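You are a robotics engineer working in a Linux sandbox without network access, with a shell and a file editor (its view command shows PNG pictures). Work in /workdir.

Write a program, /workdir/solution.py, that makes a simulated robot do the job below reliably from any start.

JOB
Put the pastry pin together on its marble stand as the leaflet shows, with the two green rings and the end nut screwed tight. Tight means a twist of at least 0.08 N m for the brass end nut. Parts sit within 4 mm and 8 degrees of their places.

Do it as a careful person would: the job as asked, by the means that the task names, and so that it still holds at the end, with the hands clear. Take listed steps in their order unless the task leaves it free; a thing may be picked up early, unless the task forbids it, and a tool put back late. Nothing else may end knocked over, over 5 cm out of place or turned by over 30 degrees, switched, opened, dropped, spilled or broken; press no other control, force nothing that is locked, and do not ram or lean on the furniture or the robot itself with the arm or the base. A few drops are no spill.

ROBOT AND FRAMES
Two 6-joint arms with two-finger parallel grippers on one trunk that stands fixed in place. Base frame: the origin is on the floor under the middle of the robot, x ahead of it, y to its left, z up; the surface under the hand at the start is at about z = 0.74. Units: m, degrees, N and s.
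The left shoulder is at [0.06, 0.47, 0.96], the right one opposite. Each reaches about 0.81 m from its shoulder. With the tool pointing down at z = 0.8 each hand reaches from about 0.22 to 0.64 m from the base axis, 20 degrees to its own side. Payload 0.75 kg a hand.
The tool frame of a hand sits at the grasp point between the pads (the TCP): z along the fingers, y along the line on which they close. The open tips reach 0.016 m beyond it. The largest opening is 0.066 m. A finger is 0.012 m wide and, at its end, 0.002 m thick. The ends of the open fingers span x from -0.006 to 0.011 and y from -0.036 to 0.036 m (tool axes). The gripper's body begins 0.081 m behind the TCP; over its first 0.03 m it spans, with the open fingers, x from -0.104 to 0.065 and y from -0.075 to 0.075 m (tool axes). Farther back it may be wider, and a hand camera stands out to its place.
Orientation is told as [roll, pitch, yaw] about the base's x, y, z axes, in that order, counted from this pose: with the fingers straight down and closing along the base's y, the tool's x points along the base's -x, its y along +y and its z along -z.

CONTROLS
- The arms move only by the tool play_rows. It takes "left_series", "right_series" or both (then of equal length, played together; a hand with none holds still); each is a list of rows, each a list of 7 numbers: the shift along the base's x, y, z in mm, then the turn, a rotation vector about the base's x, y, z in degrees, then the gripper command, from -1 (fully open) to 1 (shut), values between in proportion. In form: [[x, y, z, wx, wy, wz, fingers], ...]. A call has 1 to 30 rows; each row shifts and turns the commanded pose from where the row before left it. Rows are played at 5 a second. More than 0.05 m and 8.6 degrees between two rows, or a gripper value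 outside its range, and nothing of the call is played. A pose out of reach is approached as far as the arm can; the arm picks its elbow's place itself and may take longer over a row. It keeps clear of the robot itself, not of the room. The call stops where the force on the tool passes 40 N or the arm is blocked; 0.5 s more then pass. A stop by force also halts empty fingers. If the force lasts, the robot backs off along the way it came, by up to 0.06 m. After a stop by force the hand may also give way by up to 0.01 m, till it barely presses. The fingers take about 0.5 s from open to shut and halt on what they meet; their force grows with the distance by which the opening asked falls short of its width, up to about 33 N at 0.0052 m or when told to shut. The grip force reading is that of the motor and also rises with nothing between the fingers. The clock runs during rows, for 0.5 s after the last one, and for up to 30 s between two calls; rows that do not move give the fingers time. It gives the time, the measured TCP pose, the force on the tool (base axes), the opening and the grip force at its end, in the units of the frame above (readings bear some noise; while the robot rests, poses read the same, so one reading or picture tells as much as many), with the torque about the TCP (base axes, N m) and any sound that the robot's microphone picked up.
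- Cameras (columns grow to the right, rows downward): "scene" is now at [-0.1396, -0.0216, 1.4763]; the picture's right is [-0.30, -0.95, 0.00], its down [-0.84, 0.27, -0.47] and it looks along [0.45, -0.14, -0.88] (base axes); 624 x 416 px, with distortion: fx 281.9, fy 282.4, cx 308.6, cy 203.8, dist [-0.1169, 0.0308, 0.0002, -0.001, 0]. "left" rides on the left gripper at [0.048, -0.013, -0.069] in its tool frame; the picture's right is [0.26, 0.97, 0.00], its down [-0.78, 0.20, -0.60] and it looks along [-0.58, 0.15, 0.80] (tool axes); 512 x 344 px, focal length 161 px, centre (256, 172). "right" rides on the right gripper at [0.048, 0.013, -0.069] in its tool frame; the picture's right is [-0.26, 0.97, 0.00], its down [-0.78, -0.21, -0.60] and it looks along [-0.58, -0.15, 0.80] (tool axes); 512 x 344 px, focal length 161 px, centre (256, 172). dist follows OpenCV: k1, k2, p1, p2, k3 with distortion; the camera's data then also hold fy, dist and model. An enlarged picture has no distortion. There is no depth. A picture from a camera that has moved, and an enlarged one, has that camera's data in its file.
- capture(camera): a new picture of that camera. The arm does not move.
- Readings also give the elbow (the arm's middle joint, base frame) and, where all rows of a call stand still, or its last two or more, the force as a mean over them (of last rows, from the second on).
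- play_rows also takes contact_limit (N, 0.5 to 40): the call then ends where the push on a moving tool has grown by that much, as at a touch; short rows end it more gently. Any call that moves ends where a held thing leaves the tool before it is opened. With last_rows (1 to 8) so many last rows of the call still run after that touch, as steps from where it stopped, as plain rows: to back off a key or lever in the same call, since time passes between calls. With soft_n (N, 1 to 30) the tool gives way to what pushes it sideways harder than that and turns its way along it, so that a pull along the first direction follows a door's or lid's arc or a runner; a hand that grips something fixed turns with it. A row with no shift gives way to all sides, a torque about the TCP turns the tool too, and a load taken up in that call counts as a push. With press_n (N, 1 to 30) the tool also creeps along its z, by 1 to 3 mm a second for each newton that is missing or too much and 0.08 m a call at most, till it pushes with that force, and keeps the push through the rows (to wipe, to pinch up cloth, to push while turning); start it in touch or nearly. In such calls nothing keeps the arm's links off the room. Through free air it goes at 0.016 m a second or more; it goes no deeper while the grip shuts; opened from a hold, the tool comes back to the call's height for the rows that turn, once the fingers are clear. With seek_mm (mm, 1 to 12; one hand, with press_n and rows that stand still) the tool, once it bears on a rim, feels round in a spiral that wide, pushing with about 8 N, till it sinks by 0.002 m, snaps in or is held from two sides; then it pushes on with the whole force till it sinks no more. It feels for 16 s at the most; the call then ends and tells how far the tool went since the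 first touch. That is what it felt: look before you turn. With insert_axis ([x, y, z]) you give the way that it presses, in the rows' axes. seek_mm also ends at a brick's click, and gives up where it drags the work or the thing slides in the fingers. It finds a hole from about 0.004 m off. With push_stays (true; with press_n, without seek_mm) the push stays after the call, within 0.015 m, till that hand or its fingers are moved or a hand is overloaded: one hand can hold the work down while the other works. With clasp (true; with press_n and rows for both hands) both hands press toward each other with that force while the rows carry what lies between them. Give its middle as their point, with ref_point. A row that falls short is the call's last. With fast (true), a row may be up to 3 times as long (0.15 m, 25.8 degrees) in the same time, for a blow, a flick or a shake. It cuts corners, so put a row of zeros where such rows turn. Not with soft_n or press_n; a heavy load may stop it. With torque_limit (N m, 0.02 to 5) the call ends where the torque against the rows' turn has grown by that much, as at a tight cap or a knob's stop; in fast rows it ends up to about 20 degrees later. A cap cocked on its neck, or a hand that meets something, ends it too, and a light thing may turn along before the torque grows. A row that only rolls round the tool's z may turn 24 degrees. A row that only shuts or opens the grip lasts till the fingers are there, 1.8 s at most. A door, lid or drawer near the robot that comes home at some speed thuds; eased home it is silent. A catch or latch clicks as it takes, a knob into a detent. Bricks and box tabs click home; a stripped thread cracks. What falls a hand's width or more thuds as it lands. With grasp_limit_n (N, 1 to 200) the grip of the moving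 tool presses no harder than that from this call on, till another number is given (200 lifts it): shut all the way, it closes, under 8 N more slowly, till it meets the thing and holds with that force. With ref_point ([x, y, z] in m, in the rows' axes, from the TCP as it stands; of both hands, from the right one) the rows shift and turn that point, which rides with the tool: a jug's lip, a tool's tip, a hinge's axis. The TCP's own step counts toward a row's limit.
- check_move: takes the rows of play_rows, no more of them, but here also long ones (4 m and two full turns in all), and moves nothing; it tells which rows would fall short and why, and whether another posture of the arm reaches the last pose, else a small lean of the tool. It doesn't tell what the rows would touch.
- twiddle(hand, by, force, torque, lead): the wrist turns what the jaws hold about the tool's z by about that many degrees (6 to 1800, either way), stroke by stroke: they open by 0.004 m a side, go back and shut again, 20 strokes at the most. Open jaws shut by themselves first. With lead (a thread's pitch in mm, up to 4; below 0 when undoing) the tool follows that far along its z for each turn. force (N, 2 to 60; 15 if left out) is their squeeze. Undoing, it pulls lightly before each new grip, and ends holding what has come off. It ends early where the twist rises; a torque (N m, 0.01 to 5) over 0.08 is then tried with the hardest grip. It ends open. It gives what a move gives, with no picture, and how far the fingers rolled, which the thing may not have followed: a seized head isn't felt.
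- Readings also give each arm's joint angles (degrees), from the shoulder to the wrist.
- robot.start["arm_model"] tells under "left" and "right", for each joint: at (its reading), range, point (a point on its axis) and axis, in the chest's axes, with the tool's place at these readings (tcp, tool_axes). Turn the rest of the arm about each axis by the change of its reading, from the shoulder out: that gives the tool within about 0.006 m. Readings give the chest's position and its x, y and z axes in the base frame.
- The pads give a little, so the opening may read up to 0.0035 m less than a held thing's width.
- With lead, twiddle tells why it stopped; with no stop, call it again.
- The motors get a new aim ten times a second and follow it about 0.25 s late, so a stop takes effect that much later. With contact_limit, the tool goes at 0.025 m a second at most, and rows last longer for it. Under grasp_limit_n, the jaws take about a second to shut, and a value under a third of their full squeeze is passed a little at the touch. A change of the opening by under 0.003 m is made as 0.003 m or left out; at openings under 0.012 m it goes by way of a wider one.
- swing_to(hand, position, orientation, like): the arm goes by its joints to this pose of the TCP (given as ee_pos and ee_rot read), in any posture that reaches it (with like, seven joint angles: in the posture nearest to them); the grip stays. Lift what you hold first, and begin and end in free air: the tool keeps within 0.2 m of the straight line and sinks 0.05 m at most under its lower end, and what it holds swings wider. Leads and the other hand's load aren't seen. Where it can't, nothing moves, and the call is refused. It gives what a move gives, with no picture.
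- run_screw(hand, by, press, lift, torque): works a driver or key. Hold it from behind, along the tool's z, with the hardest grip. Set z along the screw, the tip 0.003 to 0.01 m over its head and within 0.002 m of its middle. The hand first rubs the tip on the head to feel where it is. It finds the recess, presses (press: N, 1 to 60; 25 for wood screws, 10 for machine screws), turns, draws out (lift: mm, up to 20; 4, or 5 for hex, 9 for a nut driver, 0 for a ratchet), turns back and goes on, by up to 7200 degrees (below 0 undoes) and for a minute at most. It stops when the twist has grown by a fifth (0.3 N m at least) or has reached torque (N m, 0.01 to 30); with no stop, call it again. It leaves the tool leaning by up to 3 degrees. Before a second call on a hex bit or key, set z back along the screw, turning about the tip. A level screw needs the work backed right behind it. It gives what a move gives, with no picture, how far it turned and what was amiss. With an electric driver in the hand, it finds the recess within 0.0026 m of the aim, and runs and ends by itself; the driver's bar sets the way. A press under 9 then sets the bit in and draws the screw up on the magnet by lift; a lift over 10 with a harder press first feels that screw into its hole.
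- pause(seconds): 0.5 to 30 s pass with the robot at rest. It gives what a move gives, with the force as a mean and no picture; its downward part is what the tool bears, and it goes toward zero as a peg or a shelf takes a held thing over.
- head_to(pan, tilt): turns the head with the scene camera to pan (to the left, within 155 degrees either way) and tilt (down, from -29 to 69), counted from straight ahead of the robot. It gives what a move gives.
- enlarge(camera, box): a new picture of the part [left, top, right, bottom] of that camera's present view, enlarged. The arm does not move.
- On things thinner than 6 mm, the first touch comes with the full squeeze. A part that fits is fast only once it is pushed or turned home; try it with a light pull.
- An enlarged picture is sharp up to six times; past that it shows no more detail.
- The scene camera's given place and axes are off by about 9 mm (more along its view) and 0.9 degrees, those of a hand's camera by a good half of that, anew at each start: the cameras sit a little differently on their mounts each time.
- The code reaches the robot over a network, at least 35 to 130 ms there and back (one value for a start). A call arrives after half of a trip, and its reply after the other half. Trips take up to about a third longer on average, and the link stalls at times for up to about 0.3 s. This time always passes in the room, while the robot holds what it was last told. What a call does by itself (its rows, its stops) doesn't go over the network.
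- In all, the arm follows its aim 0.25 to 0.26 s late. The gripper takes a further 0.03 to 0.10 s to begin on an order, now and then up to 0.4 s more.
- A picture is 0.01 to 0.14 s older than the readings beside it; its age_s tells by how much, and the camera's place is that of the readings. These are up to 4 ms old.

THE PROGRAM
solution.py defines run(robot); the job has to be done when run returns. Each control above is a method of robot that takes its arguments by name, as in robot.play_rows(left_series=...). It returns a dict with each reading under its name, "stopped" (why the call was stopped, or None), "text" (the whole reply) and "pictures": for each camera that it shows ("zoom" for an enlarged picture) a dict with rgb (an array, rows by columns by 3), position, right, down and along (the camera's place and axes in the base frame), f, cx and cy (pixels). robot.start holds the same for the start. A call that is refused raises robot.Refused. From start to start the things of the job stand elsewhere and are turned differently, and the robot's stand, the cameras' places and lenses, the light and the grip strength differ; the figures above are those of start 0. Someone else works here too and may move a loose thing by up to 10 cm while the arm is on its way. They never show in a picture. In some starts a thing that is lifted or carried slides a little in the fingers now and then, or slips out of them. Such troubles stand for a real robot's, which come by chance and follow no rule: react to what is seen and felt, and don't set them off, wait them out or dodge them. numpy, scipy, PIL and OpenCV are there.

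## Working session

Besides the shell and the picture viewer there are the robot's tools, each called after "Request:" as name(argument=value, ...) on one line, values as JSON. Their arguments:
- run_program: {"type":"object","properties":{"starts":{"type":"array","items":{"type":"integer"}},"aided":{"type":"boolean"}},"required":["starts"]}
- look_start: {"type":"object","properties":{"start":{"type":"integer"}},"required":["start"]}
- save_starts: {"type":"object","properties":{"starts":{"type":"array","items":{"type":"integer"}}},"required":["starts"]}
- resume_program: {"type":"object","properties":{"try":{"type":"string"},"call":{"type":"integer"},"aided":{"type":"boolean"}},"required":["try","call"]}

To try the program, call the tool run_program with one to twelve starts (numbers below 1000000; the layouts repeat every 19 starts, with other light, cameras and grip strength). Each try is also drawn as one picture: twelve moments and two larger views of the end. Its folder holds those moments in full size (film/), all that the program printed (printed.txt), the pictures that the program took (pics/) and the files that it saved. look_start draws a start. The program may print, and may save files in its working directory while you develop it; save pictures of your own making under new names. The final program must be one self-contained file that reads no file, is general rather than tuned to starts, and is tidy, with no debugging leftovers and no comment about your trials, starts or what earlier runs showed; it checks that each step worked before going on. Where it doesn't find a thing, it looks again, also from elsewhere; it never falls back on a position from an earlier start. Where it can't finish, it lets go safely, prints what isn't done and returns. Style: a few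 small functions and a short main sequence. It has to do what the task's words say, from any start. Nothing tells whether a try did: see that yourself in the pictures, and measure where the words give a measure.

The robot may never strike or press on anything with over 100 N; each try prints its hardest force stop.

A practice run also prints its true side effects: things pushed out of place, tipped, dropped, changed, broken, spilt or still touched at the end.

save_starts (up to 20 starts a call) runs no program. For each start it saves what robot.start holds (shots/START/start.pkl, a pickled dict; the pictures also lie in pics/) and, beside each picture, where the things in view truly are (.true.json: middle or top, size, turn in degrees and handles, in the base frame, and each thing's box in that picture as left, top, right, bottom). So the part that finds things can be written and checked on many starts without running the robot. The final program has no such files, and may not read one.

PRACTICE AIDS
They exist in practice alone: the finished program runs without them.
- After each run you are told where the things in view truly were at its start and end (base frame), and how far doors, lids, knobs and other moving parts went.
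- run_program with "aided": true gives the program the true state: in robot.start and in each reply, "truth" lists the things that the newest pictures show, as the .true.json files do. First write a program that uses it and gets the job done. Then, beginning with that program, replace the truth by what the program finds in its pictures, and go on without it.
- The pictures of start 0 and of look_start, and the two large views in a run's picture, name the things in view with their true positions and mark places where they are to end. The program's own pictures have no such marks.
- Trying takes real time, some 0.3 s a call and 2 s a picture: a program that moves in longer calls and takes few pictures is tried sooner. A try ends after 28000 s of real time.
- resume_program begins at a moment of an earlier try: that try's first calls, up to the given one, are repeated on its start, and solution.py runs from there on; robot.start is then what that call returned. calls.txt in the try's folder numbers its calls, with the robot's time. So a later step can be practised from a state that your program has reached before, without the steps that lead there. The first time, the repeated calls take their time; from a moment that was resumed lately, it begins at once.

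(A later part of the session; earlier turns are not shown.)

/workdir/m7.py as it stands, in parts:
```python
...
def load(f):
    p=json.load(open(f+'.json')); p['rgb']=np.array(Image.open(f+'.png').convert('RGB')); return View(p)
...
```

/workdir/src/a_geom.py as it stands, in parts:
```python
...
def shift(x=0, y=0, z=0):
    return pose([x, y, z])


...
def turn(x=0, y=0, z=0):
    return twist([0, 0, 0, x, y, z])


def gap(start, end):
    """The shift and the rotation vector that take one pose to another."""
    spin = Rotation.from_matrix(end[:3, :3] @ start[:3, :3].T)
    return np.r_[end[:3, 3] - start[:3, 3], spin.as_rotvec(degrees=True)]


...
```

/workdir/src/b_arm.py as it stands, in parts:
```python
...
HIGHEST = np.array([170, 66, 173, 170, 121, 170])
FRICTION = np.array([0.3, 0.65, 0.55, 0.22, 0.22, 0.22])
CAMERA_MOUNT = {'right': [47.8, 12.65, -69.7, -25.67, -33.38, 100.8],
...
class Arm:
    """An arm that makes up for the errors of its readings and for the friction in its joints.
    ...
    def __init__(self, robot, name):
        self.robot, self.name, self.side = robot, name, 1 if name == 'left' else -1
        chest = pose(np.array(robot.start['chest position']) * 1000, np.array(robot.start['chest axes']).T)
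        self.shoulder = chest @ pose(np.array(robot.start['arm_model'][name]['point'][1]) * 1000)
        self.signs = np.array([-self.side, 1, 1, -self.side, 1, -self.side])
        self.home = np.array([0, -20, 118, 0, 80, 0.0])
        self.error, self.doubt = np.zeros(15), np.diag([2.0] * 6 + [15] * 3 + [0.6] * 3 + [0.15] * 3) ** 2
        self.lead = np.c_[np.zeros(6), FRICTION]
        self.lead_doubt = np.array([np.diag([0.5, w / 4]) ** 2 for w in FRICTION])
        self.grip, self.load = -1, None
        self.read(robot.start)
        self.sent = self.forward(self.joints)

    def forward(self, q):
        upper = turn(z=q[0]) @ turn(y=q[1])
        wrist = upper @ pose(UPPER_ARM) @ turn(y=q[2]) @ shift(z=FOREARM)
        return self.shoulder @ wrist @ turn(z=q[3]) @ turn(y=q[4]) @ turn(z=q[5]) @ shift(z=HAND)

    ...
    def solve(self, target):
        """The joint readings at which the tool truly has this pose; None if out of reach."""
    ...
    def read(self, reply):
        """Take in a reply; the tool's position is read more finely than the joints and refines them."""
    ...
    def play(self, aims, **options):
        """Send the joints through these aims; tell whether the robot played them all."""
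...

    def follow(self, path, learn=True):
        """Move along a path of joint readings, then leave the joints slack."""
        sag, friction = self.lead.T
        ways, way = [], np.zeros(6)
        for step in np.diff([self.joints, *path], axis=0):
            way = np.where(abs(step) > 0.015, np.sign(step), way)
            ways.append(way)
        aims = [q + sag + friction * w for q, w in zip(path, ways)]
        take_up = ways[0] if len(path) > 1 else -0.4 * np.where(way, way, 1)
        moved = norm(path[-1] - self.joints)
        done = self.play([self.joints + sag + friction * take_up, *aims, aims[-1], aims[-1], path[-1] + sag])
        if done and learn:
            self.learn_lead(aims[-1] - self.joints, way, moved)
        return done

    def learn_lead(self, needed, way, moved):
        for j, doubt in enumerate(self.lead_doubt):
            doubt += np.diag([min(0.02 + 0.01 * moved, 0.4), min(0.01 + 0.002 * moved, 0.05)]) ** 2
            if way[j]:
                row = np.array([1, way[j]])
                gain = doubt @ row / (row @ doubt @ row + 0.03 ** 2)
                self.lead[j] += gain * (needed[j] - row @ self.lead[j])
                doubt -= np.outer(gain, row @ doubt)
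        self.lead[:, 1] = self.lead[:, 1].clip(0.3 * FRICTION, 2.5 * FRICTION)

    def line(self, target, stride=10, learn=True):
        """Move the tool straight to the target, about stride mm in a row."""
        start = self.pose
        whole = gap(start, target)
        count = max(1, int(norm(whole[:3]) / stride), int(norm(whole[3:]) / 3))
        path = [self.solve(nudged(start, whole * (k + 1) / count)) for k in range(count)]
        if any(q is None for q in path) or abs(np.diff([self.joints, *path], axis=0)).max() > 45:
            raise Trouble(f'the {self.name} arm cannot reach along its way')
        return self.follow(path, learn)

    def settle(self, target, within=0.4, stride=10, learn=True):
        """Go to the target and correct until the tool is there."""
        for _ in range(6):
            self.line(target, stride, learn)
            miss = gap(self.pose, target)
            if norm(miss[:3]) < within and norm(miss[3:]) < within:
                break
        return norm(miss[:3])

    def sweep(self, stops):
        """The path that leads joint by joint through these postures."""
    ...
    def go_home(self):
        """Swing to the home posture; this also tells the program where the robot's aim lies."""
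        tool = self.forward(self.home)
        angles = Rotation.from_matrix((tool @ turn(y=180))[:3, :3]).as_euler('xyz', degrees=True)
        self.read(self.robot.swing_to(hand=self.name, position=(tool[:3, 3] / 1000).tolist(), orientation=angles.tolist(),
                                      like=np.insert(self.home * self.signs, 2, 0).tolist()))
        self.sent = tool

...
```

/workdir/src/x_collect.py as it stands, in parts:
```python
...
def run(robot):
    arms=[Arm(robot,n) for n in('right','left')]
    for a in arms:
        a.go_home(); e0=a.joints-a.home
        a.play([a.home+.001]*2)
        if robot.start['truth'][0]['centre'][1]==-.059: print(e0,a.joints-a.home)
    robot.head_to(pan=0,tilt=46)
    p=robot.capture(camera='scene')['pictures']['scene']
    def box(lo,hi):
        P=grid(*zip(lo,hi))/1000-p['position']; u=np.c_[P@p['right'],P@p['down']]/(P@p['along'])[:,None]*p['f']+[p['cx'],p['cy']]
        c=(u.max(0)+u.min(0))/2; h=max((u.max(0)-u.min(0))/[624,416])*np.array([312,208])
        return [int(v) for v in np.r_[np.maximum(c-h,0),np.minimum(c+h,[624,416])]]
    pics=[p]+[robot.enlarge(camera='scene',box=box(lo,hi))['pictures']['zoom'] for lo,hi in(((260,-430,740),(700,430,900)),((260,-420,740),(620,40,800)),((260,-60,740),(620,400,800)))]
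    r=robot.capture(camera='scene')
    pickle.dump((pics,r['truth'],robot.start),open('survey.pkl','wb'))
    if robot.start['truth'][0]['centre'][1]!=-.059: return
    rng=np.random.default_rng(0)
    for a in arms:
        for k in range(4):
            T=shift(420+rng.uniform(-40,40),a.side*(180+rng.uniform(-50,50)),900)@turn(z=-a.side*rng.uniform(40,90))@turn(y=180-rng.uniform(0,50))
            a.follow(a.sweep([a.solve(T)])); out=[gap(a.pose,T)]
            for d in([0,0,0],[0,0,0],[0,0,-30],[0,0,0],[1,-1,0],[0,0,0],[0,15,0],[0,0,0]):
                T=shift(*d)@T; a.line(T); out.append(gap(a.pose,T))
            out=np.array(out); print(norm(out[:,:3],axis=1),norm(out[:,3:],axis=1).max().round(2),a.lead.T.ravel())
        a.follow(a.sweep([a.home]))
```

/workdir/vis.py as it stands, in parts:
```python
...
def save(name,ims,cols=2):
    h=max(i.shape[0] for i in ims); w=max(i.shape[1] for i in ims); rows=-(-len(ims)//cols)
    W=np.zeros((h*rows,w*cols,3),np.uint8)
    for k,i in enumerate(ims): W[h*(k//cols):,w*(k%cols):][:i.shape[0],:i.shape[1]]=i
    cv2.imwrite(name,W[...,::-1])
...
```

```bash
cd /workdir; cat > an2.py <<'E'
import pickle,numpy as np,glob,solution as S
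np.set_printoptions(precision=2,suppress=True,linewidth=200,formatter={'float':lambda x:f'{x:5.2f}'})
L=pickle.load(open(sorted(glob.glob('runs/*/fric.pkl'))[-1],'rb'))
class R: start=pickle.load(open('shots/0/start.pkl','rb'))
a=S.Arm(R,'right')
n=np.array([l[0] for l in L]); d=np.array([l[1] for l in L]); lead=np.array([l[3][-1]-l[4] for l in L]); q=np.array([l[4] for l in L]); mv=q-np.array([l[2] for l in L])
print(q.mean(0))
r=0*lead
for j in range(6):
    A=np.c_[np.ones(len(L)),d[:,j]]; x=np.linalg.lstsq(A,lead[:,j],rcond=None)[0]; r[:,j]=lead[:,j]-A@x
    A=np.c_[np.ones(len(L)),d]; y=np.linalg.lstsq(A,lead[:,j],rcond=None)[0]
    print(j,x,'sd',[r[n==k,j].std().round(2) for k in(1,2,5)],y,(lead[:,j]-A@y).std().round(2))
print(np.corrcoef(r.T))
C=np.array([S.gap(a.forward(q.mean(0)),a.forward(q.mean(0)+x)) for x in r])
for k in(1,2,5): print(k,C[n==k].std(0))
print('auto',[np.corrcoef(r[1:,j],r[:-1,j])[0,1].round(2) for j in range(6)])
for i in range(20,36): print(n[i],d[i],r[i],C[i])
E
python3 an2.py
```

```text
[26.78 15.31 111.64 53.32 33.51 -84.02]
0 [-0.01  0.33] sd [np.float64(0.11), np.float64(0.13), np.float64(0.1)] [-0.01  0.33  0.02  0.01 -0.00 -0.02 -0.00] 0.11
1 [-0.96  0.59] sd [np.float64(0.13), np.float64(0.13), np.float64(0.1)] [-0.96  0.01  0.59 -0.01 -0.00  0.02  0.00] 0.12
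2 [-0.49  0.42] sd [np.float64(0.19), np.float64(0.18), np.float64(0.17)] [-0.49 -0.01 -0.04  0.43  0.01 -0.04  0.00] 0.17
3 [ 0.32  0.05] sd [np.float64(0.32), np.float64(0.27), np.float64(0.32)] [ 0.32 -0.01 -0.05 -0.05  0.07 -0.03  0.01] 0.3
4 [-0.06  0.13] sd [np.float64(0.16), np.float64(0.18), np.float64(0.15)] [-0.06  0.01  0.00  0.01  0.00  0.13 -0.00] 0.16
5 [-0.10  0.23] sd [np.float64(0.35), np.float64(0.35), np.float64(0.3)] [-0.11  0.03  0.07  0.06 -0.01  0.01  0.22] 0.33
[[ 1.00 -0.21  0.09 -0.37 -0.53  0.45]
 [-0.21  1.00 -0.71 -0.10  0.37  0.03]
 [ 0.09 -0.71  1.00  0.56 -0.58 -0.47]
 [-0.37 -0.10  0.56  1.00 -0.23 -0.82]
 [-0.53  0.37 -0.58 -0.23  1.00  0.12]
 [ 0.45  0.03 -0.47 -0.82  0.12  1.00]]
1 [ 0.73  0.71  0.72  0.14  0.13  0.16]
2 [ 0.76  0.65  0.53  0.12  0.16  0.14]
5 [ 0.69  0.48  0.52  0.14  0.12  0.17]
auto [np.float64(0.23), np.float64(0.32), np.float64(0.27), np.float64(0.06), np.float64(0.08), np.float64(0.05)]
5 [-1  1  1  1 -1  1] [-0.13 -0.19  0.16 -0.07  0.11 -0.13] [-0.40 -1.21  0.51 -0.05 -0.05  0.09]
1 [ 1 -1 -1 -1  1 -1] [-0.31  0.02 -0.07 -0.27  0.11  0.20] [ 1.48 -2.14 -0.08 -0.11  0.05 -0.23]
2 [-1 -1  1 -1 -1 -1] [-0.30  0.10  0.09  0.31  0.02 -0.65] [ 1.01 -1.78 -0.95 -0.00 -0.11  0.03]
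5 [ 1  1  1  1 -1  1] [ 0.04 -0.08  0.10  0.06 -0.15 -0.27] [-0.13  0.00  0.19 -0.05 -0.24  0.12]
1 [-1 -1 -1 -1  1 -1] [ 0.05 -0.02 -0.11 -0.42  0.10  0.24] [-0.13  0.10  0.29 -0.17 -0.05  0.18]
2 [ 1  1 -1  1 -1  1] [ 0.12 -0.14  0.18  0.12 -0.16  0.21] [-0.79  0.40  0.28  0.09  0.08 -0.22]
5 [-1  1  1 -1  1 -1] [ 0.09  0.12 -0.25 -0.47  0.02  0.48] [ 0.56  0.52 -0.07 -0.16  0.01  0.01]
1 [-1 -1 -1  1 -1  1] [-0.01 -0.12  0.37  0.06  0.19 -0.50] [-2.38 -0.72 -1.13 -0.15  0.08  0.46]
2 [ 1  1  1  1 -1 -1] [ 0.03 -0.21  0.24 -0.13 -0.04  0.19] [-1.10 -0.59  0.14 -0.07  0.07 -0.07]
5 [-1  1  1 -1  1  1] [ 0.08  0.01 -0.20 -0.00  0.05  0.01] [ 0.47  1.08  1.08  0.10 -0.13  0.10]
1 [ 1 -1 -1 -1 -1 -1] [-0.06  0.01 -0.02 -0.05  0.14  0.10] [-0.11 -0.31 -0.09  0.01  0.14 -0.01]
2 [-1 -1  1  1 -1  1] [ 0.13  0.03 -0.07 -0.14 -0.06  0.27] [-0.17  0.76 -0.04 -0.03  0.04 -0.04]
5 [ 1  1 -1 -1  1  1] [ 0.10  0.10 -0.36 -0.45  0.08  0.08] [ 0.85  0.98  0.68 -0.17 -0.28  0.36]
1 [-1 -1  1  1 -1  1] [-0.12 -0.07 -0.03  0.03  0.16  0.07] [ 0.30 -0.46  0.77  0.11  0.08 -0.09]
2 [-1 -1  1 -1  1 -1] [-0.07  0.05 -0.15 -0.20  0.15 -0.18] [ 0.53 -0.26  0.16 -0.11 -0.15  0.28]
5 [ 1 -1 -1 -1  1 -1] [-0.15  0.22 -0.37 -0.14  0.37 -0.03] [ 1.23 -0.03  0.06  0.02  0.07  0.19]
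```

```bash
cd /workdir/src
cat > x_fric.py <<'E'

import pickle
np.set_printoptions(precision=2,suppress=True,linewidth=200)
def run(robot):
    a=Arm(robot,'right'); a.go_home(); log=[]
    T=shift(440,-180,900)@turn(z=70)@turn(y=140)
    q0=a.solve(T); a.follow(a.sweep([q0]))
    sag=np.array([0,-.96,-.49,.32,-.06,-.1])
    a.play([a.joints+sag]*3)
    Z=[0,0,0,0,0,0,-1]
    def go(tag,rows):
        r=robot.play_rows(right_series=rows+[Z]*6); a.read(r); log.append((tag,r['right_mean force'],r['right_ee_pos'],r['right_torque']))
    for s in(0,.1,.3,.6,1.2,2.4):
        for k in range(14): go(f'pm{s}',[[s,0,0,0,0,0,-1],[-s,0,0,0,0,0,-1]])
    for k in range(14): go('pm.6x8',[[.6,0,0,0,0,0,-1],[-.6,0,0,0,0,0,-1]]*4)
    for k in range(14): go('rot',[[0,0,0,0,0,.1,-1],[0,0,0,0,0,-.1,-1]])
    for k in range(36): go('ramp',[[0,0,.3*(1 if (k+4)//9%2 else -1),0,0,0,-1]])
    pickle.dump(log,open('fric.pkl','wb'))
E
cat a_geom.py b_arm.py x_fric.py > ../solution.py
```

```text
(no output)
```

Request:
run_program(starts=[0], aided=true)

```text
start 0: the program ran to its end; ended at 343 s after 151 calls; force stops 0; side effects: none; picture: runs/012_start0/film.png
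truly, at the start (base frame, m): marble pin stand middle [0.475, -0.059, 0.762], turned -92.0 degrees; pin barrel middle [0.396, 0.02, 0.781], turned 179.0 degrees; green gauge ring middle [0.412, -0.172, 0.744], turned -97.0 degrees; green gauge ring middle [0.318, -0.255, 0.744], turned 119.0 degrees; handled axle middle [0.327, -0.029, 0.766], turned 85.0 degrees; loose pin handle middle [0.383, 0.217, 0.775], turned -93.0 degrees; brass end nut middle [0.322, 0.279, 0.749], turned 49.0 degrees; notched rest middle [0.365, -0.03, 0.754], turned -91.0 degrees; orange gauge ring middle [0.475, 0.215, 0.744], turned -90.0 degrees; tamarind ball middle [0.39, 0.317, 0.755], turned -97.0 degrees; orange gauge ring middle [0.475, -0.245, 0.744], turned -90.0 degrees; coconut tart middle [0.475, 0.317, 0.751], turned -90.0 degrees; pastry pin leaflet middle [0.654, 0.035, 0.873], turned -97.0 degrees; coconut tart middle [0.39, 0.393, 0.751], turned -97.0 degrees; pink coconut square middle [0.56, 0.317, 0.754], turned -83.0 degrees; coconut drop middle [0.475, 0.393, 0.754], turned -90.0 degrees
truly, at the end (base frame, m): marble pin stand middle [0.475, -0.059, 0.762], turned -92.0 degrees; pin barrel middle [0.396, 0.02, 0.781], turned 179.0 degrees; green gauge ring middle [0.412, -0.172, 0.744], turned -97.0 degrees; green gauge ring middle [0.318, -0.255, 0.744], turned 119.0 degrees; handled axle middle [0.327, -0.029, 0.766], turned 85.0 degrees; loose pin handle middle [0.383, 0.217, 0.775], turned -93.0 degrees; brass end nut middle [0.322, 0.279, 0.749], turned 49.0 degrees; orange gauge ring middle [0.475, -0.245, 0.744], turned -90.0 degrees; notched rest middle [0.365, -0.03, 0.754], turned -91.0 degrees; orange gauge ring middle [0.475, 0.215, 0.744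], turned -90.0 degrees; pastry pin leaflet middle [0.654, 0.035, 0.873], turned -97.0 degrees; tamarind ball middle [0.39, 0.317, 0.755], turned -97.0 degrees; coconut tart middle [0.475, 0.317, 0.751], turned -90.0 degrees; coconut tart middle [0.39, 0.393, 0.751], turned -97.0 degrees; pink coconut square middle [0.56, 0.317, 0.754], turned -83.0 degrees; coconut drop middle [0.475, 0.393, 0.754], turned -90.0 degrees
```

```bash
cd /workdir; python3 - <<'E'
import pickle,numpy as np,glob
np.set_printoptions(precision=1,suppress=True,linewidth=250,formatter={'float':lambda x:f'{x:4.1f}'})
L=pickle.load(open(sorted(glob.glob('runs/*/fric.pkl'))[-1],'rb'))
for tag in dict.fromkeys(l[0] for l in L):
    F=np.array([l[1] for l in L if l[0]==tag]); P=np.array([l[2] for l in L if l[0]==tag])*1000
    print(tag,'moved',np.ptp(P,axis=0)); print(F.T)
E
```

```text
pm0 moved [ 0.1  0.2  0.4]
[[-1.9 -0.2  0.2 -0.1  0.2  0.0 -0.2 -0.2  0.1 -0.1  0.2  0.2  0.3  0.1]
 [-0.5  0.1  0.0  0.1 -0.0  0.2  0.1  0.1 -0.1  0.1  0.1  0.0  0.0  0.1]
 [-0.2 -0.3 -0.2 -0.1 -0.3 -0.4 -0.3 -0.3 -0.3 -0.3 -0.2 -0.1 -0.2 -0.1]]
pm0.1 moved [ 0.4  0.2  0.5]
[[-0.5 -0.6 -0.4 -0.5 -2.4 -2.2 -1.9 -0.1 -0.3 -0.5 -0.4 -0.4 -0.1 -0.2]
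 [-0.2 -0.3 -0.2 -0.5 -1.7 -1.4 -1.4 -0.4 -0.5  0.3  0.1  0.2  0.4  0.1]
 [-0.8 -0.7 -0.8 -0.6 -0.7 -0.7 -0.6 -1.5 -1.2  0.3  0.2  0.1  0.2  0.3]]
pm0.3 moved [ 0.2  0.3  0.2]
[[-0.3 -0.4 -0.2 -0.4 -0.1 -0.1  3.5  1.1  1.7 -1.4 -1.2 -0.8 -0.6 -0.8]
 [-0.2  0.1 -0.1  0.0 -0.1  0.0  2.0  0.3  0.5 -0.2 -0.5 -0.4 -0.4 -0.3]
 [ 0.0 -0.2 -0.1  0.0 -0.2  0.0  0.8 -0.7  0.6  0.8 -0.5 -0.5  0.9 -0.8]]
pm0.6 moved [ 0.3  0.2  0.6]
[[-0.8 -0.6 -0.5 -0.8 -0.8 -0.8  1.6  1.3 -0.9 -1.1  1.6  3.1  1.2  0.7]
 [-0.3 -0.1 -0.3 -0.6 -0.4 -0.3  0.4  0.3 -0.4 -0.6  0.1  1.6  0.2  0.0]
 [-0.7 -0.5 -0.5 -0.6 -0.6 -0.5  0.8  0.7 -1.2 -0.7  0.8  0.6  0.5 -0.8]]
pm1.2 moved [ 0.5  0.4  0.3]
[[-1.0  3.0  1.3  1.5 -0.3 -0.6 -0.8 -0.9 -0.7 -0.2  1.8  0.1 -0.0 -0.0]
 [-0.2  1.5  0.4  0.3 -0.1 -0.3 -0.1 -0.3 -0.2  0.4  1.2 -0.1 -0.2 -0.3]
 [ 0.7 -0.5 -0.5 -0.4  0.8  0.9  0.8 -0.9 -0.7  0.9 -0.1 -0.5 -0.6 -0.3]]
pm2.4 moved [ 1.0  0.2  0.7]
[[ 0.2 -1.9  0.2 -1.9  0.4 -1.7  0.5  0.5  3.3 -1.1 -1.0  2.8 -1.1  1.6]
 [ 0.7 -0.6  0.0 -0.8 -0.1 -0.8 -0.1 -0.0  1.6 -0.6 -0.4  1.2 -0.6  0.5]
 [-0.0 -0.2 -0.3 -0.6 -0.5 -0.4 -0.5  0.8  0.6  0.5  0.3  0.5 -0.8 -0.3]]
pm.6x8 moved [ 0.4  0.5  0.2]
[[ 2.6 -1.0 -1.2  1.4 -1.0  1.6 -0.7 -0.6  1.9 -0.6  3.1  0.9 -1.0 -0.3]
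 [ 1.0 -0.6 -0.9  0.4 -0.2  0.3 -0.3 -0.5  0.3 -0.2  1.7  1.1 -0.4 -1.2]
 [ 0.6  0.4 -0.9  0.9  0.6 -0.5 -0.5  0.9  0.6  0.7  0.6  0.7 -0.8 -0.6]]
rot moved [ 0.3  0.2  0.1]
[[ 1.8  1.2  1.4 -0.5 -1.0  1.5  1.4  1.4 -0.1 -0.2 -0.3 -0.7 -0.4 -0.3]
 [ 0.5  0.4  0.6 -0.2 -0.5  0.3  0.5  0.0 -0.3 -0.3 -0.3 -0.3 -0.0 -0.3]
 [-0.6 -0.6  0.7 -0.4 -0.8 -1.0 -0.7 -0.9 -0.8  0.8  0.9 -0.9  0.8  0.5]]
ramp moved [ 0.5  0.7  0.6]
[[ 1.0  1.2 -0.5 -0.5  1.0  0.7  0.4  0.3  0.3 -1.4 -1.1 -0.8 -0.9 -0.4  0.6  0.8  0.6  0.7  0.7  0.6  0.3 -0.3 -0.3  0.4  0.2  0.2  0.2  0.6 -1.0 -1.0 -0.8 -0.9 -0.4  0.2  0.3  0.5]
 [ 1.1  1.1  0.0 -0.4  0.6  0.6  0.6  0.5  0.4 -0.7 -0.6 -0.3 -0.6 -0.5  0.4  0.2  0.2  0.1  0.2  0.2  0.0 -0.1 -0.2  0.8  0.7  0.5  0.4  0.0 -0.4 -0.6 -0.5 -0.4 -0.5 -0.2  0.1  0.2]
 [ 0.8  0.7  0.9  0.6  1.3  1.0 -0.1  0.1  0.1 -1.2 -0.9 -0.9 -1.0 -1.8 -1.1 -0.2  0.1  0.4  0.3  0.3  0.8  1.8  1.8  0.4  0.1  0.3  0.1 -0.6 -0.8 -0.9 -1.6 -1.7 -1.4 -0.3  0.1 -0.2]]
```

```bash
cd /workdir; cat > an3.py <<'E'
import pickle,numpy as np,glob,solution as S
from scipy.spatial.transform import Rotation as Rot
np.set_printoptions(precision=2,suppress=True,linewidth=200,formatter={'float':lambda x:f'{x:5.2f}'})
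L=pickle.load(open('runs/011_start0/fric.pkl','rb'))
class R: start=pickle.load(open('shots/0/start.pkl','rb'))
a=S.Arm(R,'right')
n=np.array([l[0] for l in L]); d=np.array([l[1] for l in L]); lead=np.array([l[3][-1]-l[4] for l in L]); q=np.array([l[4] for l in L])
r=0*lead
for j in range(6):
    A=np.c_[np.ones(len(L)),d[:,j]]; x=np.linalg.lstsq(A,lead[:,j],rcond=None)[0]; r[:,j]=lead[:,j]-A@x
C=np.array([S.gap(a.forward(q.mean(0)),a.forward(q.mean(0)+x)) for x in r])
T=[a.forward(l[3][-1]) for l in L]; T0=[a.forward(l[2]) for l in L]; T1=[a.forward(l[4]) for l in L]
feat={'abs':np.array([np.r_[t[:3,3],Rot.from_matrix((t@S.turn(y=180))[:3,:3]).as_euler('xyz',degrees=True)] for t in T]),
 'absrv':np.array([np.r_[t[:3,3],Rot.from_matrix(t[:3,:3]).as_rotvec(degrees=True)] for t in T]),
 'rel0':np.array([S.gap(u,t) for t,u in zip(T,T0)]),'step':np.array([S.gap(u,t) for t,u in zip(T,T[:1]+T[:-1])])}
for k,F in feat.items():
    for i in range(6):
        ps=np.geomspace(.3,6,4000) if i<3 else np.geomspace(.08,1.5,4000)
        cols=[i] if i<3 else [3,4,5]
        pw=np.array([abs((np.exp(2j*np.pi*F[:,i][None]/ps[:,None])*C[:,c]).mean(1))/C[:,c].std() for c in cols]).max(0)
        print(k,i,'%.3f %.2f'%(ps[pw.argmax()],pw.max()),end=' | ')
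    print()
from scipy.stats import kurtosis
print('kurt',kurtosis(C),'norm pct',np.percentile(np.linalg.norm(C[:,:3],axis=1),[5,25,50,75,95]),np.percentile(np.linalg.norm(C[:,3:],axis=1),[5,25,50,75,95]))
print('auto',[[np.corrcoef(C[k:,j],C[:-k,j])[0,1].round(2).item() for j in range(6)] for k in(1,2,3)])
# dependence on position (cogging)
for j in range(6):
    ps=np.geomspace(.2,8,3000); pw=abs((np.exp(2j*np.pi*q[:,j][None]/ps[:,None])*r[:,j]).mean(1))/r[:,j].std(); print(j,'%.2f %.2f'%(ps[pw.argmax()],pw.max()),end=' | ')
E
python3 an3.py
```

```text
abs 0 0.438 0.21 | abs 1 0.422 0.21 | abs 2 0.477 0.19 | abs 3 0.223 0.20 | abs 4 0.209 0.19 | abs 5 0.085 0.20 | 
absrv 0 0.438 0.21 | absrv 1 0.422 0.21 | absrv 2 0.477 0.19 | absrv 3 0.129 0.22 | absrv 4 0.259 0.24 | absrv 5 0.359 0.19 | 
rel0 0 0.571 0.21 | rel0 1 0.366 0.19 | rel0 2 0.318 0.19 | rel0 3 0.093 0.21 | rel0 4 0.298 0.23 | rel0 5 0.303 0.25 | 
step 0 0.658 0.19 | step 1 0.320 0.19 | step 2 0.362 0.26 | step 3 1.054 0.21 | step 4 0.086 0.21 | step 5 0.110 0.19 | 
kurt [-0.13  0.76 -0.30 -0.36 -0.48  0.14] norm pct [ 0.35  0.70  0.97  1.28  1.77] [ 0.10  0.16  0.22  0.29  0.40]
auto [[0.3, 0.22, 0.2, 0.05, -0.05, -0.14], [0.11, 0.05, -0.01, 0.1, 0.05, -0.05], [0.08, 0.07, -0.0, 0.02, 0.07, 0.12]]
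0 0.74 0.21 | 1 0.23 0.13 | 2 0.29 0.17 | 3 0.29 0.16 | 4 0.21 0.16 | 5 4.86 0.24 | 
```

```bash
cd /workdir/src; python3 - <<'E'
s=open('b_arm.py').read()
s=s.replace("FRICTION = np.array([0.3, 0.65, 0.55, 0.22, 0.22, 0.22])","SAG, FRICTION = np.array([[0, -0.8, -0.4, 0, 0, 0], [0.28, 0.6, 0.45, 0.12, 0.13, 0.16]])\nAIM_NOISE = np.array([0.12, 0.12, 0.17, 0.25, 0.16, 0.28])")
s=s.replace("np.c_[np.zeros(6), FRICTION]","np.c_[SAG, FRICTION]")
a=s.index("    def follow("); b=s.index("    def line(")
s=s[:a]+'''    def follow(self, path, learn=True):
        """Move along a path of joint readings, each joint's aim leading it by its friction."""
        sag, friction = self.lead.T
        ways, way = [], np.zeros(6)
        for step in np.diff([self.joints, *path], axis=0):
            way = np.where(abs(step) > 0.02, np.sign(step), way)
            ways.append(way)
        aims = [q + sag + friction * w for q, w in zip([self.joints, *path], [ways[0], *ways])]
        moved = norm(path[-1] - self.joints)
        done = self.play([*aims[len(path) == 1:], aims[-1], aims[-1]])
        if done and learn:
            self.learn_lead(aims[-1] - self.joints, way, moved)
        return done

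    def learn_lead(self, needed, way, moved):
        for j, doubt in enumerate(self.lead_doubt):
            doubt += np.diag([min(0.02 + 0.006 * moved, 0.3), min(0.005 + 0.001 * moved, 0.03)]) ** 2
            if way[j]:
                row = np.array([1, way[j]])
                gain = doubt @ row / (row @ doubt @ row + AIM_NOISE[j] ** 2)
                self.lead[j] += gain * (needed[j] - row @ self.lead[j])
                doubt -= np.outer(gain, row @ doubt)
        self.lead[:, 1] = self.lead[:, 1].clip(0.3 * FRICTION, 2.5 * FRICTION)

    def relax(self):
        """Aim at the middle of the joints' friction, so that the arm does not creep while it waits."""
        self.play([self.joints + self.lead[:, 0]])

'''+s[b:]
s=s.replace("def settle(self, target, within=0.4,","def settle(self, target, within=1.0,").replace("norm(miss[3:]) < within:","norm(miss[3:]) < within * 0.6:").replace("for _ in range(6):\n            self.line","for _ in range(8):\n            self.line")
open('b_arm.py','w').write(s)
s=open('x_collect.py').read()
s=s.replace("    if robot.start['truth'][0]['centre'][1]!=-.059: return\n","")
s=s.replace("        a.go_home(); e0=a.joints-a.home\n        a.play([a.home+.001]*2)\n        if robot.start['truth'][0]['centre'][1]==-.059: print(e0,a.joints-a.home)\n","        a.go_home()\n")
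s=s.replace("for k in range(4):","all_=[]\n        for k in range(3):")
s=s.replace("out=np.array(out); print(norm(out[:,:3],axis=1),norm(out[:,3:],axis=1).max().round(2),a.lead.T.ravel())","all_.append(norm(np.array(out)[:,:3],axis=1))\n        print(np.array(all_)[1:].mean(0).round(1),a.lead.T.ravel())")
open('x_collect.py','w').write(s)
E
cat a_geom.py b_arm.py x_collect.py > ../solution.py
```

```text
(no output)
```

Request:
run_program(starts=[2,3,6,8,12,13,17], aided=true)

```text
start 2: the program ran to its end; ended at 101 s after 64 calls; force stops 0; side effects: none; picture: runs/013_start2/film.png
truly, at the start (base frame, m): marble pin stand middle [0.457, -0.104, 0.762], turned -94.0 degrees; pin barrel middle [0.375, -0.084, 0.781], turned 179.0 degrees; green gauge ring middle [0.46, -0.235, 0.744], turned 11.0 degrees; green gauge ring middle [0.309, -0.351, 0.744], turned 93.0 degrees; handled axle middle [0.305, -0.132, 0.766], turned 84.0 degrees; loose pin handle middle [0.385, 0.137, 0.775], turned 126.0 degrees; brass end nut middle [0.467, 0.003, 0.749], turned -133.0 degrees; notched rest middle [0.343, -0.133, 0.754], turned -92.0 degrees; orange gauge ring middle [0.475, 0.115, 0.744], turned -90.0 degrees; orange gauge ring middle [0.475, -0.345, 0.744], turned -90.0 degrees; tamarind ball middle [0.39, 0.217, 0.755], turned -97.0 degrees; coconut tart middle [0.475, 0.217, 0.751], turned -90.0 degrees; pastry pin leaflet middle [0.623, -0.112, 0.873], turned -90.0 degrees; coconut tart middle [0.39, 0.293, 0.751], turned -97.0 degrees; pink coconut square middle [0.56, 0.217, 0.754], turned -83.0 degrees; coconut drop middle [0.475, 0.293, 0.754], turned -90.0 degrees
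truly, at the end (base frame, m): marble pin stand middle [0.457, -0.104, 0.762], turned -94.0 degrees; pin barrel middle [0.375, -0.084, 0.781], turned 179.0 degrees; green gauge ring middle [0.46, -0.235, 0.744], turned 11.0 degrees; green gauge ring middle [0.309, -0.351, 0.744], turned 93.0 degrees; handled axle middle [0.305, -0.132, 0.766], turned 84.0 degrees; loose pin handle middle [0.385, 0.137, 0.775], turned 126.0 degrees; brass end nut middle [0.467, 0.003, 0.749], turned -133.0 degrees; short divider middle [0.331, 0.475, 0.759], turned -90.0 degrees; short divider middle [0.302, 0.475, 0.759], turned -90.0 degrees; short divider middle [0.36, 0.475, 0.759], turned -90.0 degrees; long divider middle [0.389, 0.475, 0.759], turned -90.0 degrees; divider rack middle [0.36, 0.475, 0.747], turned -90.0 degrees; long divider middle [0.418, 0.475, 0.759], turned -90.0 degrees; coconut tart middle [0.39, 0.293, 0.751], turned -97.0 degrees; pink coconut square middle [0.39, 0.657, 0.754], turned -97.0 degrees; orange gauge ring middle [0.475, -0.345, 0.744], turned -90.0 degrees
[2.5 0.7 1.  0.7 0.7 0.9 1.3 1.3 0.9] [-0.07 -1.13 -0.4   0.12 -0.03 -0.03  0.29  0.67  0.41  0.09  0.09  0.19]
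[1.5 1.1 1.5 1.2 1.3 1.4 1.  1.5 0.9] [-0.01 -0.94 -0.46 -0.33 -0.16  0.05  0.24  0.64  0.42  0.05  0.04  0.17]

start 3: the program ran to its end; ended at 100 s after 64 calls; force stops 0; side effects: none; picture: runs/013_start3/film.png
truly, at the start (base frame, m): marble pin stand middle [0.518, -0.02, 0.762], turned -82.0 degrees; pin barrel middle [0.412, -0.05, 0.781], turned -174.0 degrees; green gauge ring middle [0.495, -0.184, 0.744], turned -103.0 degrees; green gauge ring middle [0.413, -0.327, 0.744], turned -175.0 degrees; handled axle middle [0.35, -0.107, 0.766], turned 92.0 degrees; loose pin handle middle [0.411, 0.181, 0.775], turned 99.0 degrees; brass end nut middle [0.394, 0.128, 0.749], turned -16.0 degrees; tamarind ball middle [0.44, 0.267, 0.755], turned -97.0 degrees; orange gauge ring middle [0.525, -0.295, 0.744], turned -90.0 degrees; notched rest middle [0.387, -0.103, 0.754], turned -84.0 degrees; orange gauge ring middle [0.525, 0.165, 0.744], turned -90.0 degrees; coconut tart middle [0.525, 0.267, 0.751], turned -90.0 degrees; coconut tart middle [0.44, 0.343, 0.751], turned -97.0 degrees; coconut drop middle [0.525, 0.343, 0.754], turned -90.0 degrees; pink coconut square middle [0.61, 0.267, 0.754], turned -83.0 degrees; pastry pin leaflet middle [0.72, -0.055, 0.873], turned -101.0 degrees
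truly, at the end (base frame, m): marble pin stand middle [0.518, -0.02, 0.762], turned -82.0 degrees; pin barrel middle [0.412, -0.05, 0.781], turned -174.0 degrees; green gauge ring middle [0.495, -0.184, 0.744], turned -103.0 degrees; green gauge ring middle [0.413, -0.327, 0.744], turned -175.0 degrees; handled axle middle [0.35, -0.107, 0.766], turned 92.0 degrees; loose pin handle middle [0.411, 0.181, 0.775], turned 99.0 degrees; brass end nut middle [0.394, 0.128, 0.749], turned -16.0 degrees; short divider middle [0.352, 0.525, 0.759], turned -90.0 degrees; short divider middle [0.381, 0.525, 0.759], turned -90.0 degrees; short divider middle [0.41, 0.525, 0.759], turned -90.0 degrees; long divider middle [0.439, 0.525, 0.759], turned -90.0 degrees; divider rack middle [0.41, 0.525, 0.747], turned -90.0 degrees; long divider middle [0.468, 0.525, 0.759], turned -90.0 degrees; coconut tart middle [0.44, 0.343, 0.751], turned -97.0 degrees; tamarind ball middle [0.44, 0.267, 0.755], turned -97.0 degrees; coconut drop middle [0.525, 0.343, 0.754], turned -90.0 degrees
[2.2 2.2 1.4 1.5 1.3 1.1 0.7 1.3 1. ] [-0.08 -1.15 -0.29  0.02 -0.17 -0.03  0.31  0.62  0.45  0.13  0.07  0.24]
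[2.1 1.4 0.5 1.4 1.7 1.4 1.1 1.7 0.9] [-0.03 -0.83 -0.61 -0.07 -0.04 -0.18  0.31  0.68  0.53  0.06  0.08  0.14]

start 6: the program ran to its end; ended at 101 s after 64 calls; force stops 0; side effects: none; picture: runs/013_start6/film.png
truly, at the start (base frame, m): marble pin stand middle [0.525, -0.062, 0.762], turned -88.0 degrees; pin barrel middle [0.418, -0.014, 0.781], turned -174.0 degrees; green gauge ring middle [0.531, -0.194, 0.744], turned 112.0 degrees; green gauge ring middle [0.39, -0.302, 0.744], turned 111.0 degrees; handled axle middle [0.355, -0.071, 0.766], turned 92.0 degrees; loose pin handle middle [0.529, 0.069, 0.775], turned -8.0 degrees; brass end nut middle [0.446, 0.137, 0.749], turned -76.0 degrees; notched rest middle [0.393, -0.067, 0.754], turned -84.0 degrees; tamarind ball middle [0.44, 0.267, 0.755], turned -97.0 degrees; orange gauge ring middle [0.525, -0.295, 0.744], turned -90.0 degrees; orange gauge ring middle [0.525, 0.165, 0.744], turned -90.0 degrees; coconut tart middle [0.525, 0.267, 0.751], turned -90.0 degrees; coconut tart middle [0.44, 0.343, 0.751], turned -97.0 degrees; coconut drop middle [0.525, 0.343, 0.754], turned -90.0 degrees; pastry pin leaflet middle [0.71, -0.07, 0.873], turned -96.0 degrees; pink coconut square middle [0.61, 0.267, 0.754], turned -83.0 degrees
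truly, at the end (base frame, m): marble pin stand middle [0.525, -0.062, 0.762], turned -88.0 degrees; pin barrel middle [0.418, -0.014, 0.781], turned -174.0 degrees; green gauge ring middle [0.531, -0.194, 0.744], turned 112.0 degrees; green gauge ring middle [0.39, -0.302, 0.744], turned 111.0 degrees; handled axle middle [0.355, -0.071, 0.766], turned 92.0 degrees; loose pin handle middle [0.529, 0.069, 0.775], turned -8.0 degrees; brass end nut middle [0.446, 0.137, 0.749], turned -76.0 degrees; short divider middle [0.352, 0.525, 0.759], turned -90.0 degrees; short divider middle [0.381, 0.525, 0.759], turned -90.0 degrees; short divider middle [0.41, 0.525, 0.759], turned -90.0 degrees; long divider middle [0.439, 0.525, 0.759], turned -90.0 degrees; divider rack middle [0.41, 0.525, 0.747], turned -90.0 degrees; long divider middle [0.468, 0.525, 0.759], turned -90.0 degrees; coconut tart middle [0.44, 0.343, 0.751], turned -97.0 degrees; tamarind ball middle [0.44, 0.267, 0.755], turned -97.0 degrees; coconut drop middle [0.525, 0.343, 0.754], turned -90.0 degrees
[2.3 0.8 1.3 1.6 1.1 1.5 0.8 1.8 1.9] [-0.04 -0.99 -0.48  0.08 -0.11  0.09  0.26  0.65  0.42  0.11  0.11  0.15]
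[2.  1.5 1.5 0.9 2.  1.5 1.5 0.7 1.4] [-0.04 -0.99 -0.46 -0.36 -0.12  0.15  0.24  0.68  0.56  0.06  0.14  0.16]

start 8: the program ran to its end; ended at 99 s after 64 calls; force stops 0; side effects: none; picture: runs/013_start8/film.png
truly, at the start (base frame, m): marble pin stand middle [0.458, -0.037, 0.762], turned -75.0 degrees; pin barrel middle [0.363, 0.006, 0.781], turned 178.0 degrees; green gauge ring middle [0.448, 0.096, 0.744], turned 131.0 degrees; green gauge ring middle [0.377, -0.261, 0.744], turned -125.0 degrees; handled axle middle [0.293, -0.04, 0.766], turned 83.0 degrees; loose pin handle middle [0.369, 0.222, 0.775], turned 52.0 degrees; brass end nut middle [0.295, 0.281, 0.749], turned -131.0 degrees; notched rest middle [0.331, -0.042, 0.754], turned -93.0 degrees; orange gauge ring middle [0.475, -0.245, 0.744], turned -90.0 degrees; pastry pin leaflet middle [0.648, -0.034, 0.873], turned -83.0 degrees; tamarind ball middle [0.39, 0.317, 0.755], turned -97.0 degrees; orange gauge ring middle [0.475, 0.215, 0.744], turned -90.0 degrees; coconut tart middle [0.475, 0.317, 0.751], turned -90.0 degrees; coconut tart middle [0.39, 0.393, 0.751], turned -97.0 degrees; coconut drop middle [0.475, 0.393, 0.754], turned -90.0 degrees; pink coconut square middle [0.56, 0.317, 0.754], turned -83.0 degrees
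truly, at the end (base frame, m): marble pin stand middle [0.458, -0.037, 0.762], turned -75.0 degrees; pin barrel middle [0.363, 0.006, 0.781], turned 178.0 degrees; green gauge ring middle [0.448, 0.096, 0.744], turned 131.0 degrees; green gauge ring middle [0.377, -0.261, 0.744], turned -125.0 degrees; handled axle middle [0.293, -0.04, 0.766], turned 83.0 degrees; loose pin handle middle [0.369, 0.222, 0.775], turned 52.0 degrees; brass end nut middle [0.295, 0.281, 0.749], turned -131.0 degrees; short divider middle [0.331, 0.575, 0.759], turned -90.0 degrees; short divider middle [0.302, 0.575, 0.759], turned -90.0 degrees; short divider middle [0.36, 0.575, 0.759], turned -90.0 degrees; coconut tart middle [0.39, 0.393, 0.751], turned -97.0 degrees; long divider middle [0.389, 0.575, 0.759], turned -90.0 degrees; divider rack middle [0.36, 0.575, 0.747], turned -90.0 degrees; long divider middle [0.418, 0.575, 0.759], turned -90.0 degrees; tamarind ball middle [0.39, 0.317, 0.755], turned -97.0 degrees; coconut drop middle [0.475, 0.393, 0.754], turned -90.0 degrees
[1.6 0.9 1.  1.2 1.  0.6 0.6 1.6 1. ] [-0.14 -1.07 -0.47  0.07 -0.04 -0.16  0.28  0.71  0.42  0.11  0.1   0.19]
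[1.3 0.9 0.8 1.1 0.6 0.3 0.3 1.2 0.6] [-0.04 -0.91 -0.35 -0.5  -0.26  0.34  0.23  0.61  0.5   0.19  0.16  0.23]

start 12: the program ran to its end; ended at 100 s after 64 calls; force stops 0; side effects: none; picture: runs/013_start12/film.png
truly, at the start (base frame, m): marble pin stand middle [0.468, -0.023, 0.762], turned -88.0 degrees; pin barrel middle [0.371, 0.082, 0.781], turned -177.0 degrees; green gauge ring middle [0.471, -0.153, 0.744], turned 129.0 degrees; green gauge ring middle [0.371, -0.23, 0.744], turned -34.0 degrees; handled axle middle [0.305, 0.028, 0.766], turned 89.0 degrees; loose pin handle middle [0.41, 0.237, 0.775], turned 77.0 degrees; brass end nut middle [0.453, 0.107, 0.749], turned -120.0 degrees; notched rest middle [0.343, 0.03, 0.754], turned -87.0 degrees; orange gauge ring middle [0.475, -0.245, 0.744], turned -90.0 degrees; orange gauge ring middle [0.475, 0.215, 0.744], turned -90.0 degrees; tamarind ball middle [0.39, 0.317, 0.755], turned -97.0 degrees; coconut tart middle [0.475, 0.317, 0.751], turned -90.0 degrees; coconut tart middle [0.39, 0.393, 0.751], turned -97.0 degrees; pastry pin leaflet middle [0.67, -0.045, 0.873], turned -88.0 degrees; pink coconut square middle [0.56, 0.317, 0.754], turned -83.0 degrees; coconut drop middle [0.475, 0.393, 0.754], turned -90.0 degrees
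truly, at the end (base frame, m): marble pin stand middle [0.468, -0.023, 0.762], turned -88.0 degrees; pin barrel middle [0.371, 0.082, 0.781], turned -177.0 degrees; green gauge ring middle [0.471, -0.153, 0.744], turned 129.0 degrees; green gauge ring middle [0.371, -0.23, 0.744], turned -34.0 degrees; handled axle middle [0.305, 0.028, 0.766], turned 89.0 degrees; loose pin handle middle [0.41, 0.237, 0.775], turned 77.0 degrees; brass end nut middle [0.453, 0.107, 0.749], turned -120.0 degrees; short divider middle [0.331, 0.575, 0.759], turned -90.0 degrees; short divider middle [0.302, 0.575, 0.759], turned -90.0 degrees; short divider middle [0.36, 0.575, 0.759], turned -90.0 degrees; coconut tart middle [0.39, 0.393, 0.751], turned -97.0 degrees; long divider middle [0.389, 0.575, 0.759], turned -90.0 degrees; divider rack middle [0.36, 0.575, 0.747], turned -90.0 degrees; long divider middle [0.418, 0.575, 0.759], turned -90.0 degrees; tamarind ball middle [0.39, 0.317, 0.755], turned -97.0 degrees; coconut drop middle [0.475, 0.393, 0.754], turned -90.0 degrees
[1.8 1.3 1.3 1.2 0.5 0.9 1.2 1.2 1.2] [-0.01 -1.03 -0.51  0.09 -0.06  0.04  0.3   0.64  0.38  0.1   0.11  0.22]
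[1.9 2.6 1.  1.1 1.3 0.5 0.6 1.5 1.1] [ 0.01 -0.92 -0.58 -0.09 -0.04  0.02  0.25  0.64  0.42  0.09  0.11  0.19]

start 13: the program ran to its end; ended at 100 s after 64 calls; force stops 0; side effects: none; picture: runs/013_start13/film.png
truly, at the start (base frame, m): marble pin stand middle [0.568, -0.005, 0.762], turned 99.0 degrees; pin barrel middle [0.466, 0.035, 0.781], turned -179.0 degrees; green gauge ring middle [0.542, 0.11, 0.744], turned 89.0 degrees; green gauge ring middle [0.486, -0.217, 0.744], turned -167.0 degrees; handled axle middle [0.399, -0.017, 0.766], turned 87.0 degrees; loose pin handle middle [0.452, 0.235, 0.775], turned -152.0 degrees; brass end nut middle [0.362, 0.23, 0.749], turned 49.0 degrees; notched rest middle [0.437, -0.016, 0.754], turned -89.0 degrees; tamarind ball middle [0.49, 0.367, 0.755], turned -97.0 degrees; orange gauge ring middle [0.575, 0.265, 0.744], turned -90.0 degrees; coconut tart middle [0.575, 0.367, 0.751], turned -90.0 degrees; coconut tart middle [0.49, 0.443, 0.751], turned -97.0 degrees; orange gauge ring middle [0.575, -0.195, 0.744], turned -90.0 degrees; coconut drop middle [0.575, 0.443, 0.754], turned -90.0 degrees; pink coconut square middle [0.66, 0.367, 0.754], turned -83.0 degrees; pastry pin leaflet middle [0.747, -0.033, 0.873], turned -94.0 degrees
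truly, at the end (base frame, m): marble pin stand middle [0.568, -0.005, 0.762], turned 99.0 degrees; pin barrel middle [0.466, 0.035, 0.781], turned -179.0 degrees; green gauge ring middle [0.542, 0.11, 0.744], turned 89.0 degrees; green gauge ring middle [0.486, -0.217, 0.744], turned -167.0 degrees; handled axle middle [0.399, -0.017, 0.766], turned 87.0 degrees; loose pin handle middle [0.452, 0.235, 0.775], turned -152.0 degrees; brass end nut middle [0.362, 0.23, 0.749], turned 49.0 degrees; short divider middle [0.402, 0.625, 0.759], turned -90.0 degrees; coconut tart middle [0.49, 0.443, 0.751], turned -97.0 degrees; short divider middle [0.431, 0.625, 0.759], turned -90.0 degrees; tamarind ball middle [0.49, 0.367, 0.755], turned -97.0 degrees; short divider middle [0.46, 0.625, 0.759], turned -90.0 degrees; divider rack middle [0.46, 0.625, 0.747], turned -90.0 degrees; long divider middle [0.489, 0.625, 0.759], turned -90.0 degrees; long divider middle [0.518, 0.625, 0.759], turned -90.0 degrees; coconut drop middle [0.575, 0.443, 0.754], turned -90.0 degrees
[2.  2.4 2.5 2.  2.  1.6 0.7 1.8 1.1] [-0.12 -1.06 -0.46  0.02 -0.11  0.12  0.27  0.67  0.42  0.08  0.04  0.14]
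[1.1 0.8 0.8 1.1 1.9 1.4 1.2 0.9 1. ] [-0.   -0.98 -0.48 -0.31 -0.11  0.28  0.26  0.72  0.49  0.12  0.07  0.22]

start 17: the program ran to its end; ended at 99 s after 64 calls; force stops 0; side effects: none; picture: runs/013_start17/film.png
truly, at the start (base frame, m): marble pin stand middle [0.519, 0.092, 0.762], turned -95.0 degrees; pin barrel middle [0.416, 0.021, 0.781], turned -179.0 degrees; green gauge ring middle [0.523, -0.095, 0.744], turned -128.0 degrees; green gauge ring middle [0.438, -0.27, 0.744], turned -138.0 degrees; handled axle middle [0.349, -0.03, 0.766], turned 87.0 degrees; loose pin handle middle [0.381, 0.221, 0.775], turned -34.0 degrees; brass end nut middle [0.46, 0.223, 0.749], turned -48.0 degrees; notched rest middle [0.387, -0.03, 0.754], turned -89.0 degrees; tamarind ball middle [0.44, 0.317, 0.755], turned -97.0 degrees; orange gauge ring middle [0.525, 0.215, 0.744], turned -90.0 degrees; coconut tart middle [0.525, 0.317, 0.751], turned -90.0 degrees; coconut tart middle [0.44, 0.393, 0.751], turned -97.0 degrees; orange gauge ring middle [0.525, -0.245, 0.744], turned -90.0 degrees; coconut drop middle [0.525, 0.393, 0.754], turned -90.0 degrees; pink coconut square middle [0.61, 0.317, 0.754], turned -83.0 degrees; pastry pin leaflet middle [0.696, -0.011, 0.873], turned -86.0 degrees
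truly, at the end (base frame, m): marble pin stand middle [0.519, 0.092, 0.762], turned -95.0 degrees; pin barrel middle [0.416, 0.021, 0.781], turned -179.0 degrees; green gauge ring middle [0.523, -0.095, 0.744], turned -128.0 degrees; green gauge ring middle [0.438, -0.27, 0.744], turned -138.0 degrees; handled axle middle [0.349, -0.03, 0.766], turned 87.0 degrees; loose pin handle middle [0.381, 0.221, 0.775], turned -34.0 degrees; brass end nut middle [0.46, 0.223, 0.749], turned -48.0 degrees; short divider middle [0.352, 0.575, 0.759], turned -90.0 degrees; short divider middle [0.381, 0.575, 0.759], turned -90.0 degrees; short divider middle [0.41, 0.575, 0.759], turned -90.0 degrees; coconut tart middle [0.44, 0.393, 0.751], turned -97.0 degrees; long divider middle [0.439, 0.575, 0.759], turned -90.0 degrees; divider rack middle [0.41, 0.575, 0.747], turned -90.0 degrees; long divider middle [0.468, 0.575, 0.759], turned -90.0 degrees; tamarind ball middle [0.44, 0.317, 0.755], turned -97.0 degrees; coconut drop middle [0.525, 0.393, 0.754], turned -90.0 degrees
[3.  1.2 1.6 1.6 0.8 0.8 2.2 1.8 1.2] [-0.01 -1.19 -0.46 -0.02  0.03  0.14  0.25  0.68  0.32  0.12  0.08  0.16]
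[2.  1.7 0.8 1.1 0.8 0.8 1.  1.  1. ] [ 0.01 -1.   -0.51 -0.18 -0.03 -0.07  0.25  0.6   0.42  0.09  0.11  0.17]
```

```bash
cd /workdir; sed -i 's/\[\[0, -0.8, -0.4, 0, 0, 0\], \[0.28, 0.6, 0.45, 0.12, 0.13, 0.16\]\]/[[0, -1.0, -0.47, 0, -0.08, 0], [0.27, 0.66, 0.44, 0.1, 0.1, 0.18]]/; s/np.diag(\[0.5, w \/ 4\])/np.diag([0.25, w \/ 5])/' src/b_arm.py; python3 - <<'E'
import pickle,glob,vis
ims=[]
for f in sorted(glob.glob('runs/013*/survey.pkl'))[:4]:
    pics,_,_=pickle.load(open(f,'rb')); ims.append(pics[1]['rgb']); print(f,[round(p['f']) for p in pics])
for f in sorted(glob.glob('runs/013*/survey.pkl'))[4:6]:
    pics,_,_=pickle.load(open(f,'rb')); ims.append(pics[3]['rgb'])
vis.save('v/a.png',ims,2)
E
```

```text
runs/013_start12/survey.pkl [342, 468, 988, 985]
runs/013_start13/survey.pkl [298, 468, 982, 986]
runs/013_start17/survey.pkl [360, 469, 982, 987]
runs/013_start2/survey.pkl [307, 467, 988, 993]
```

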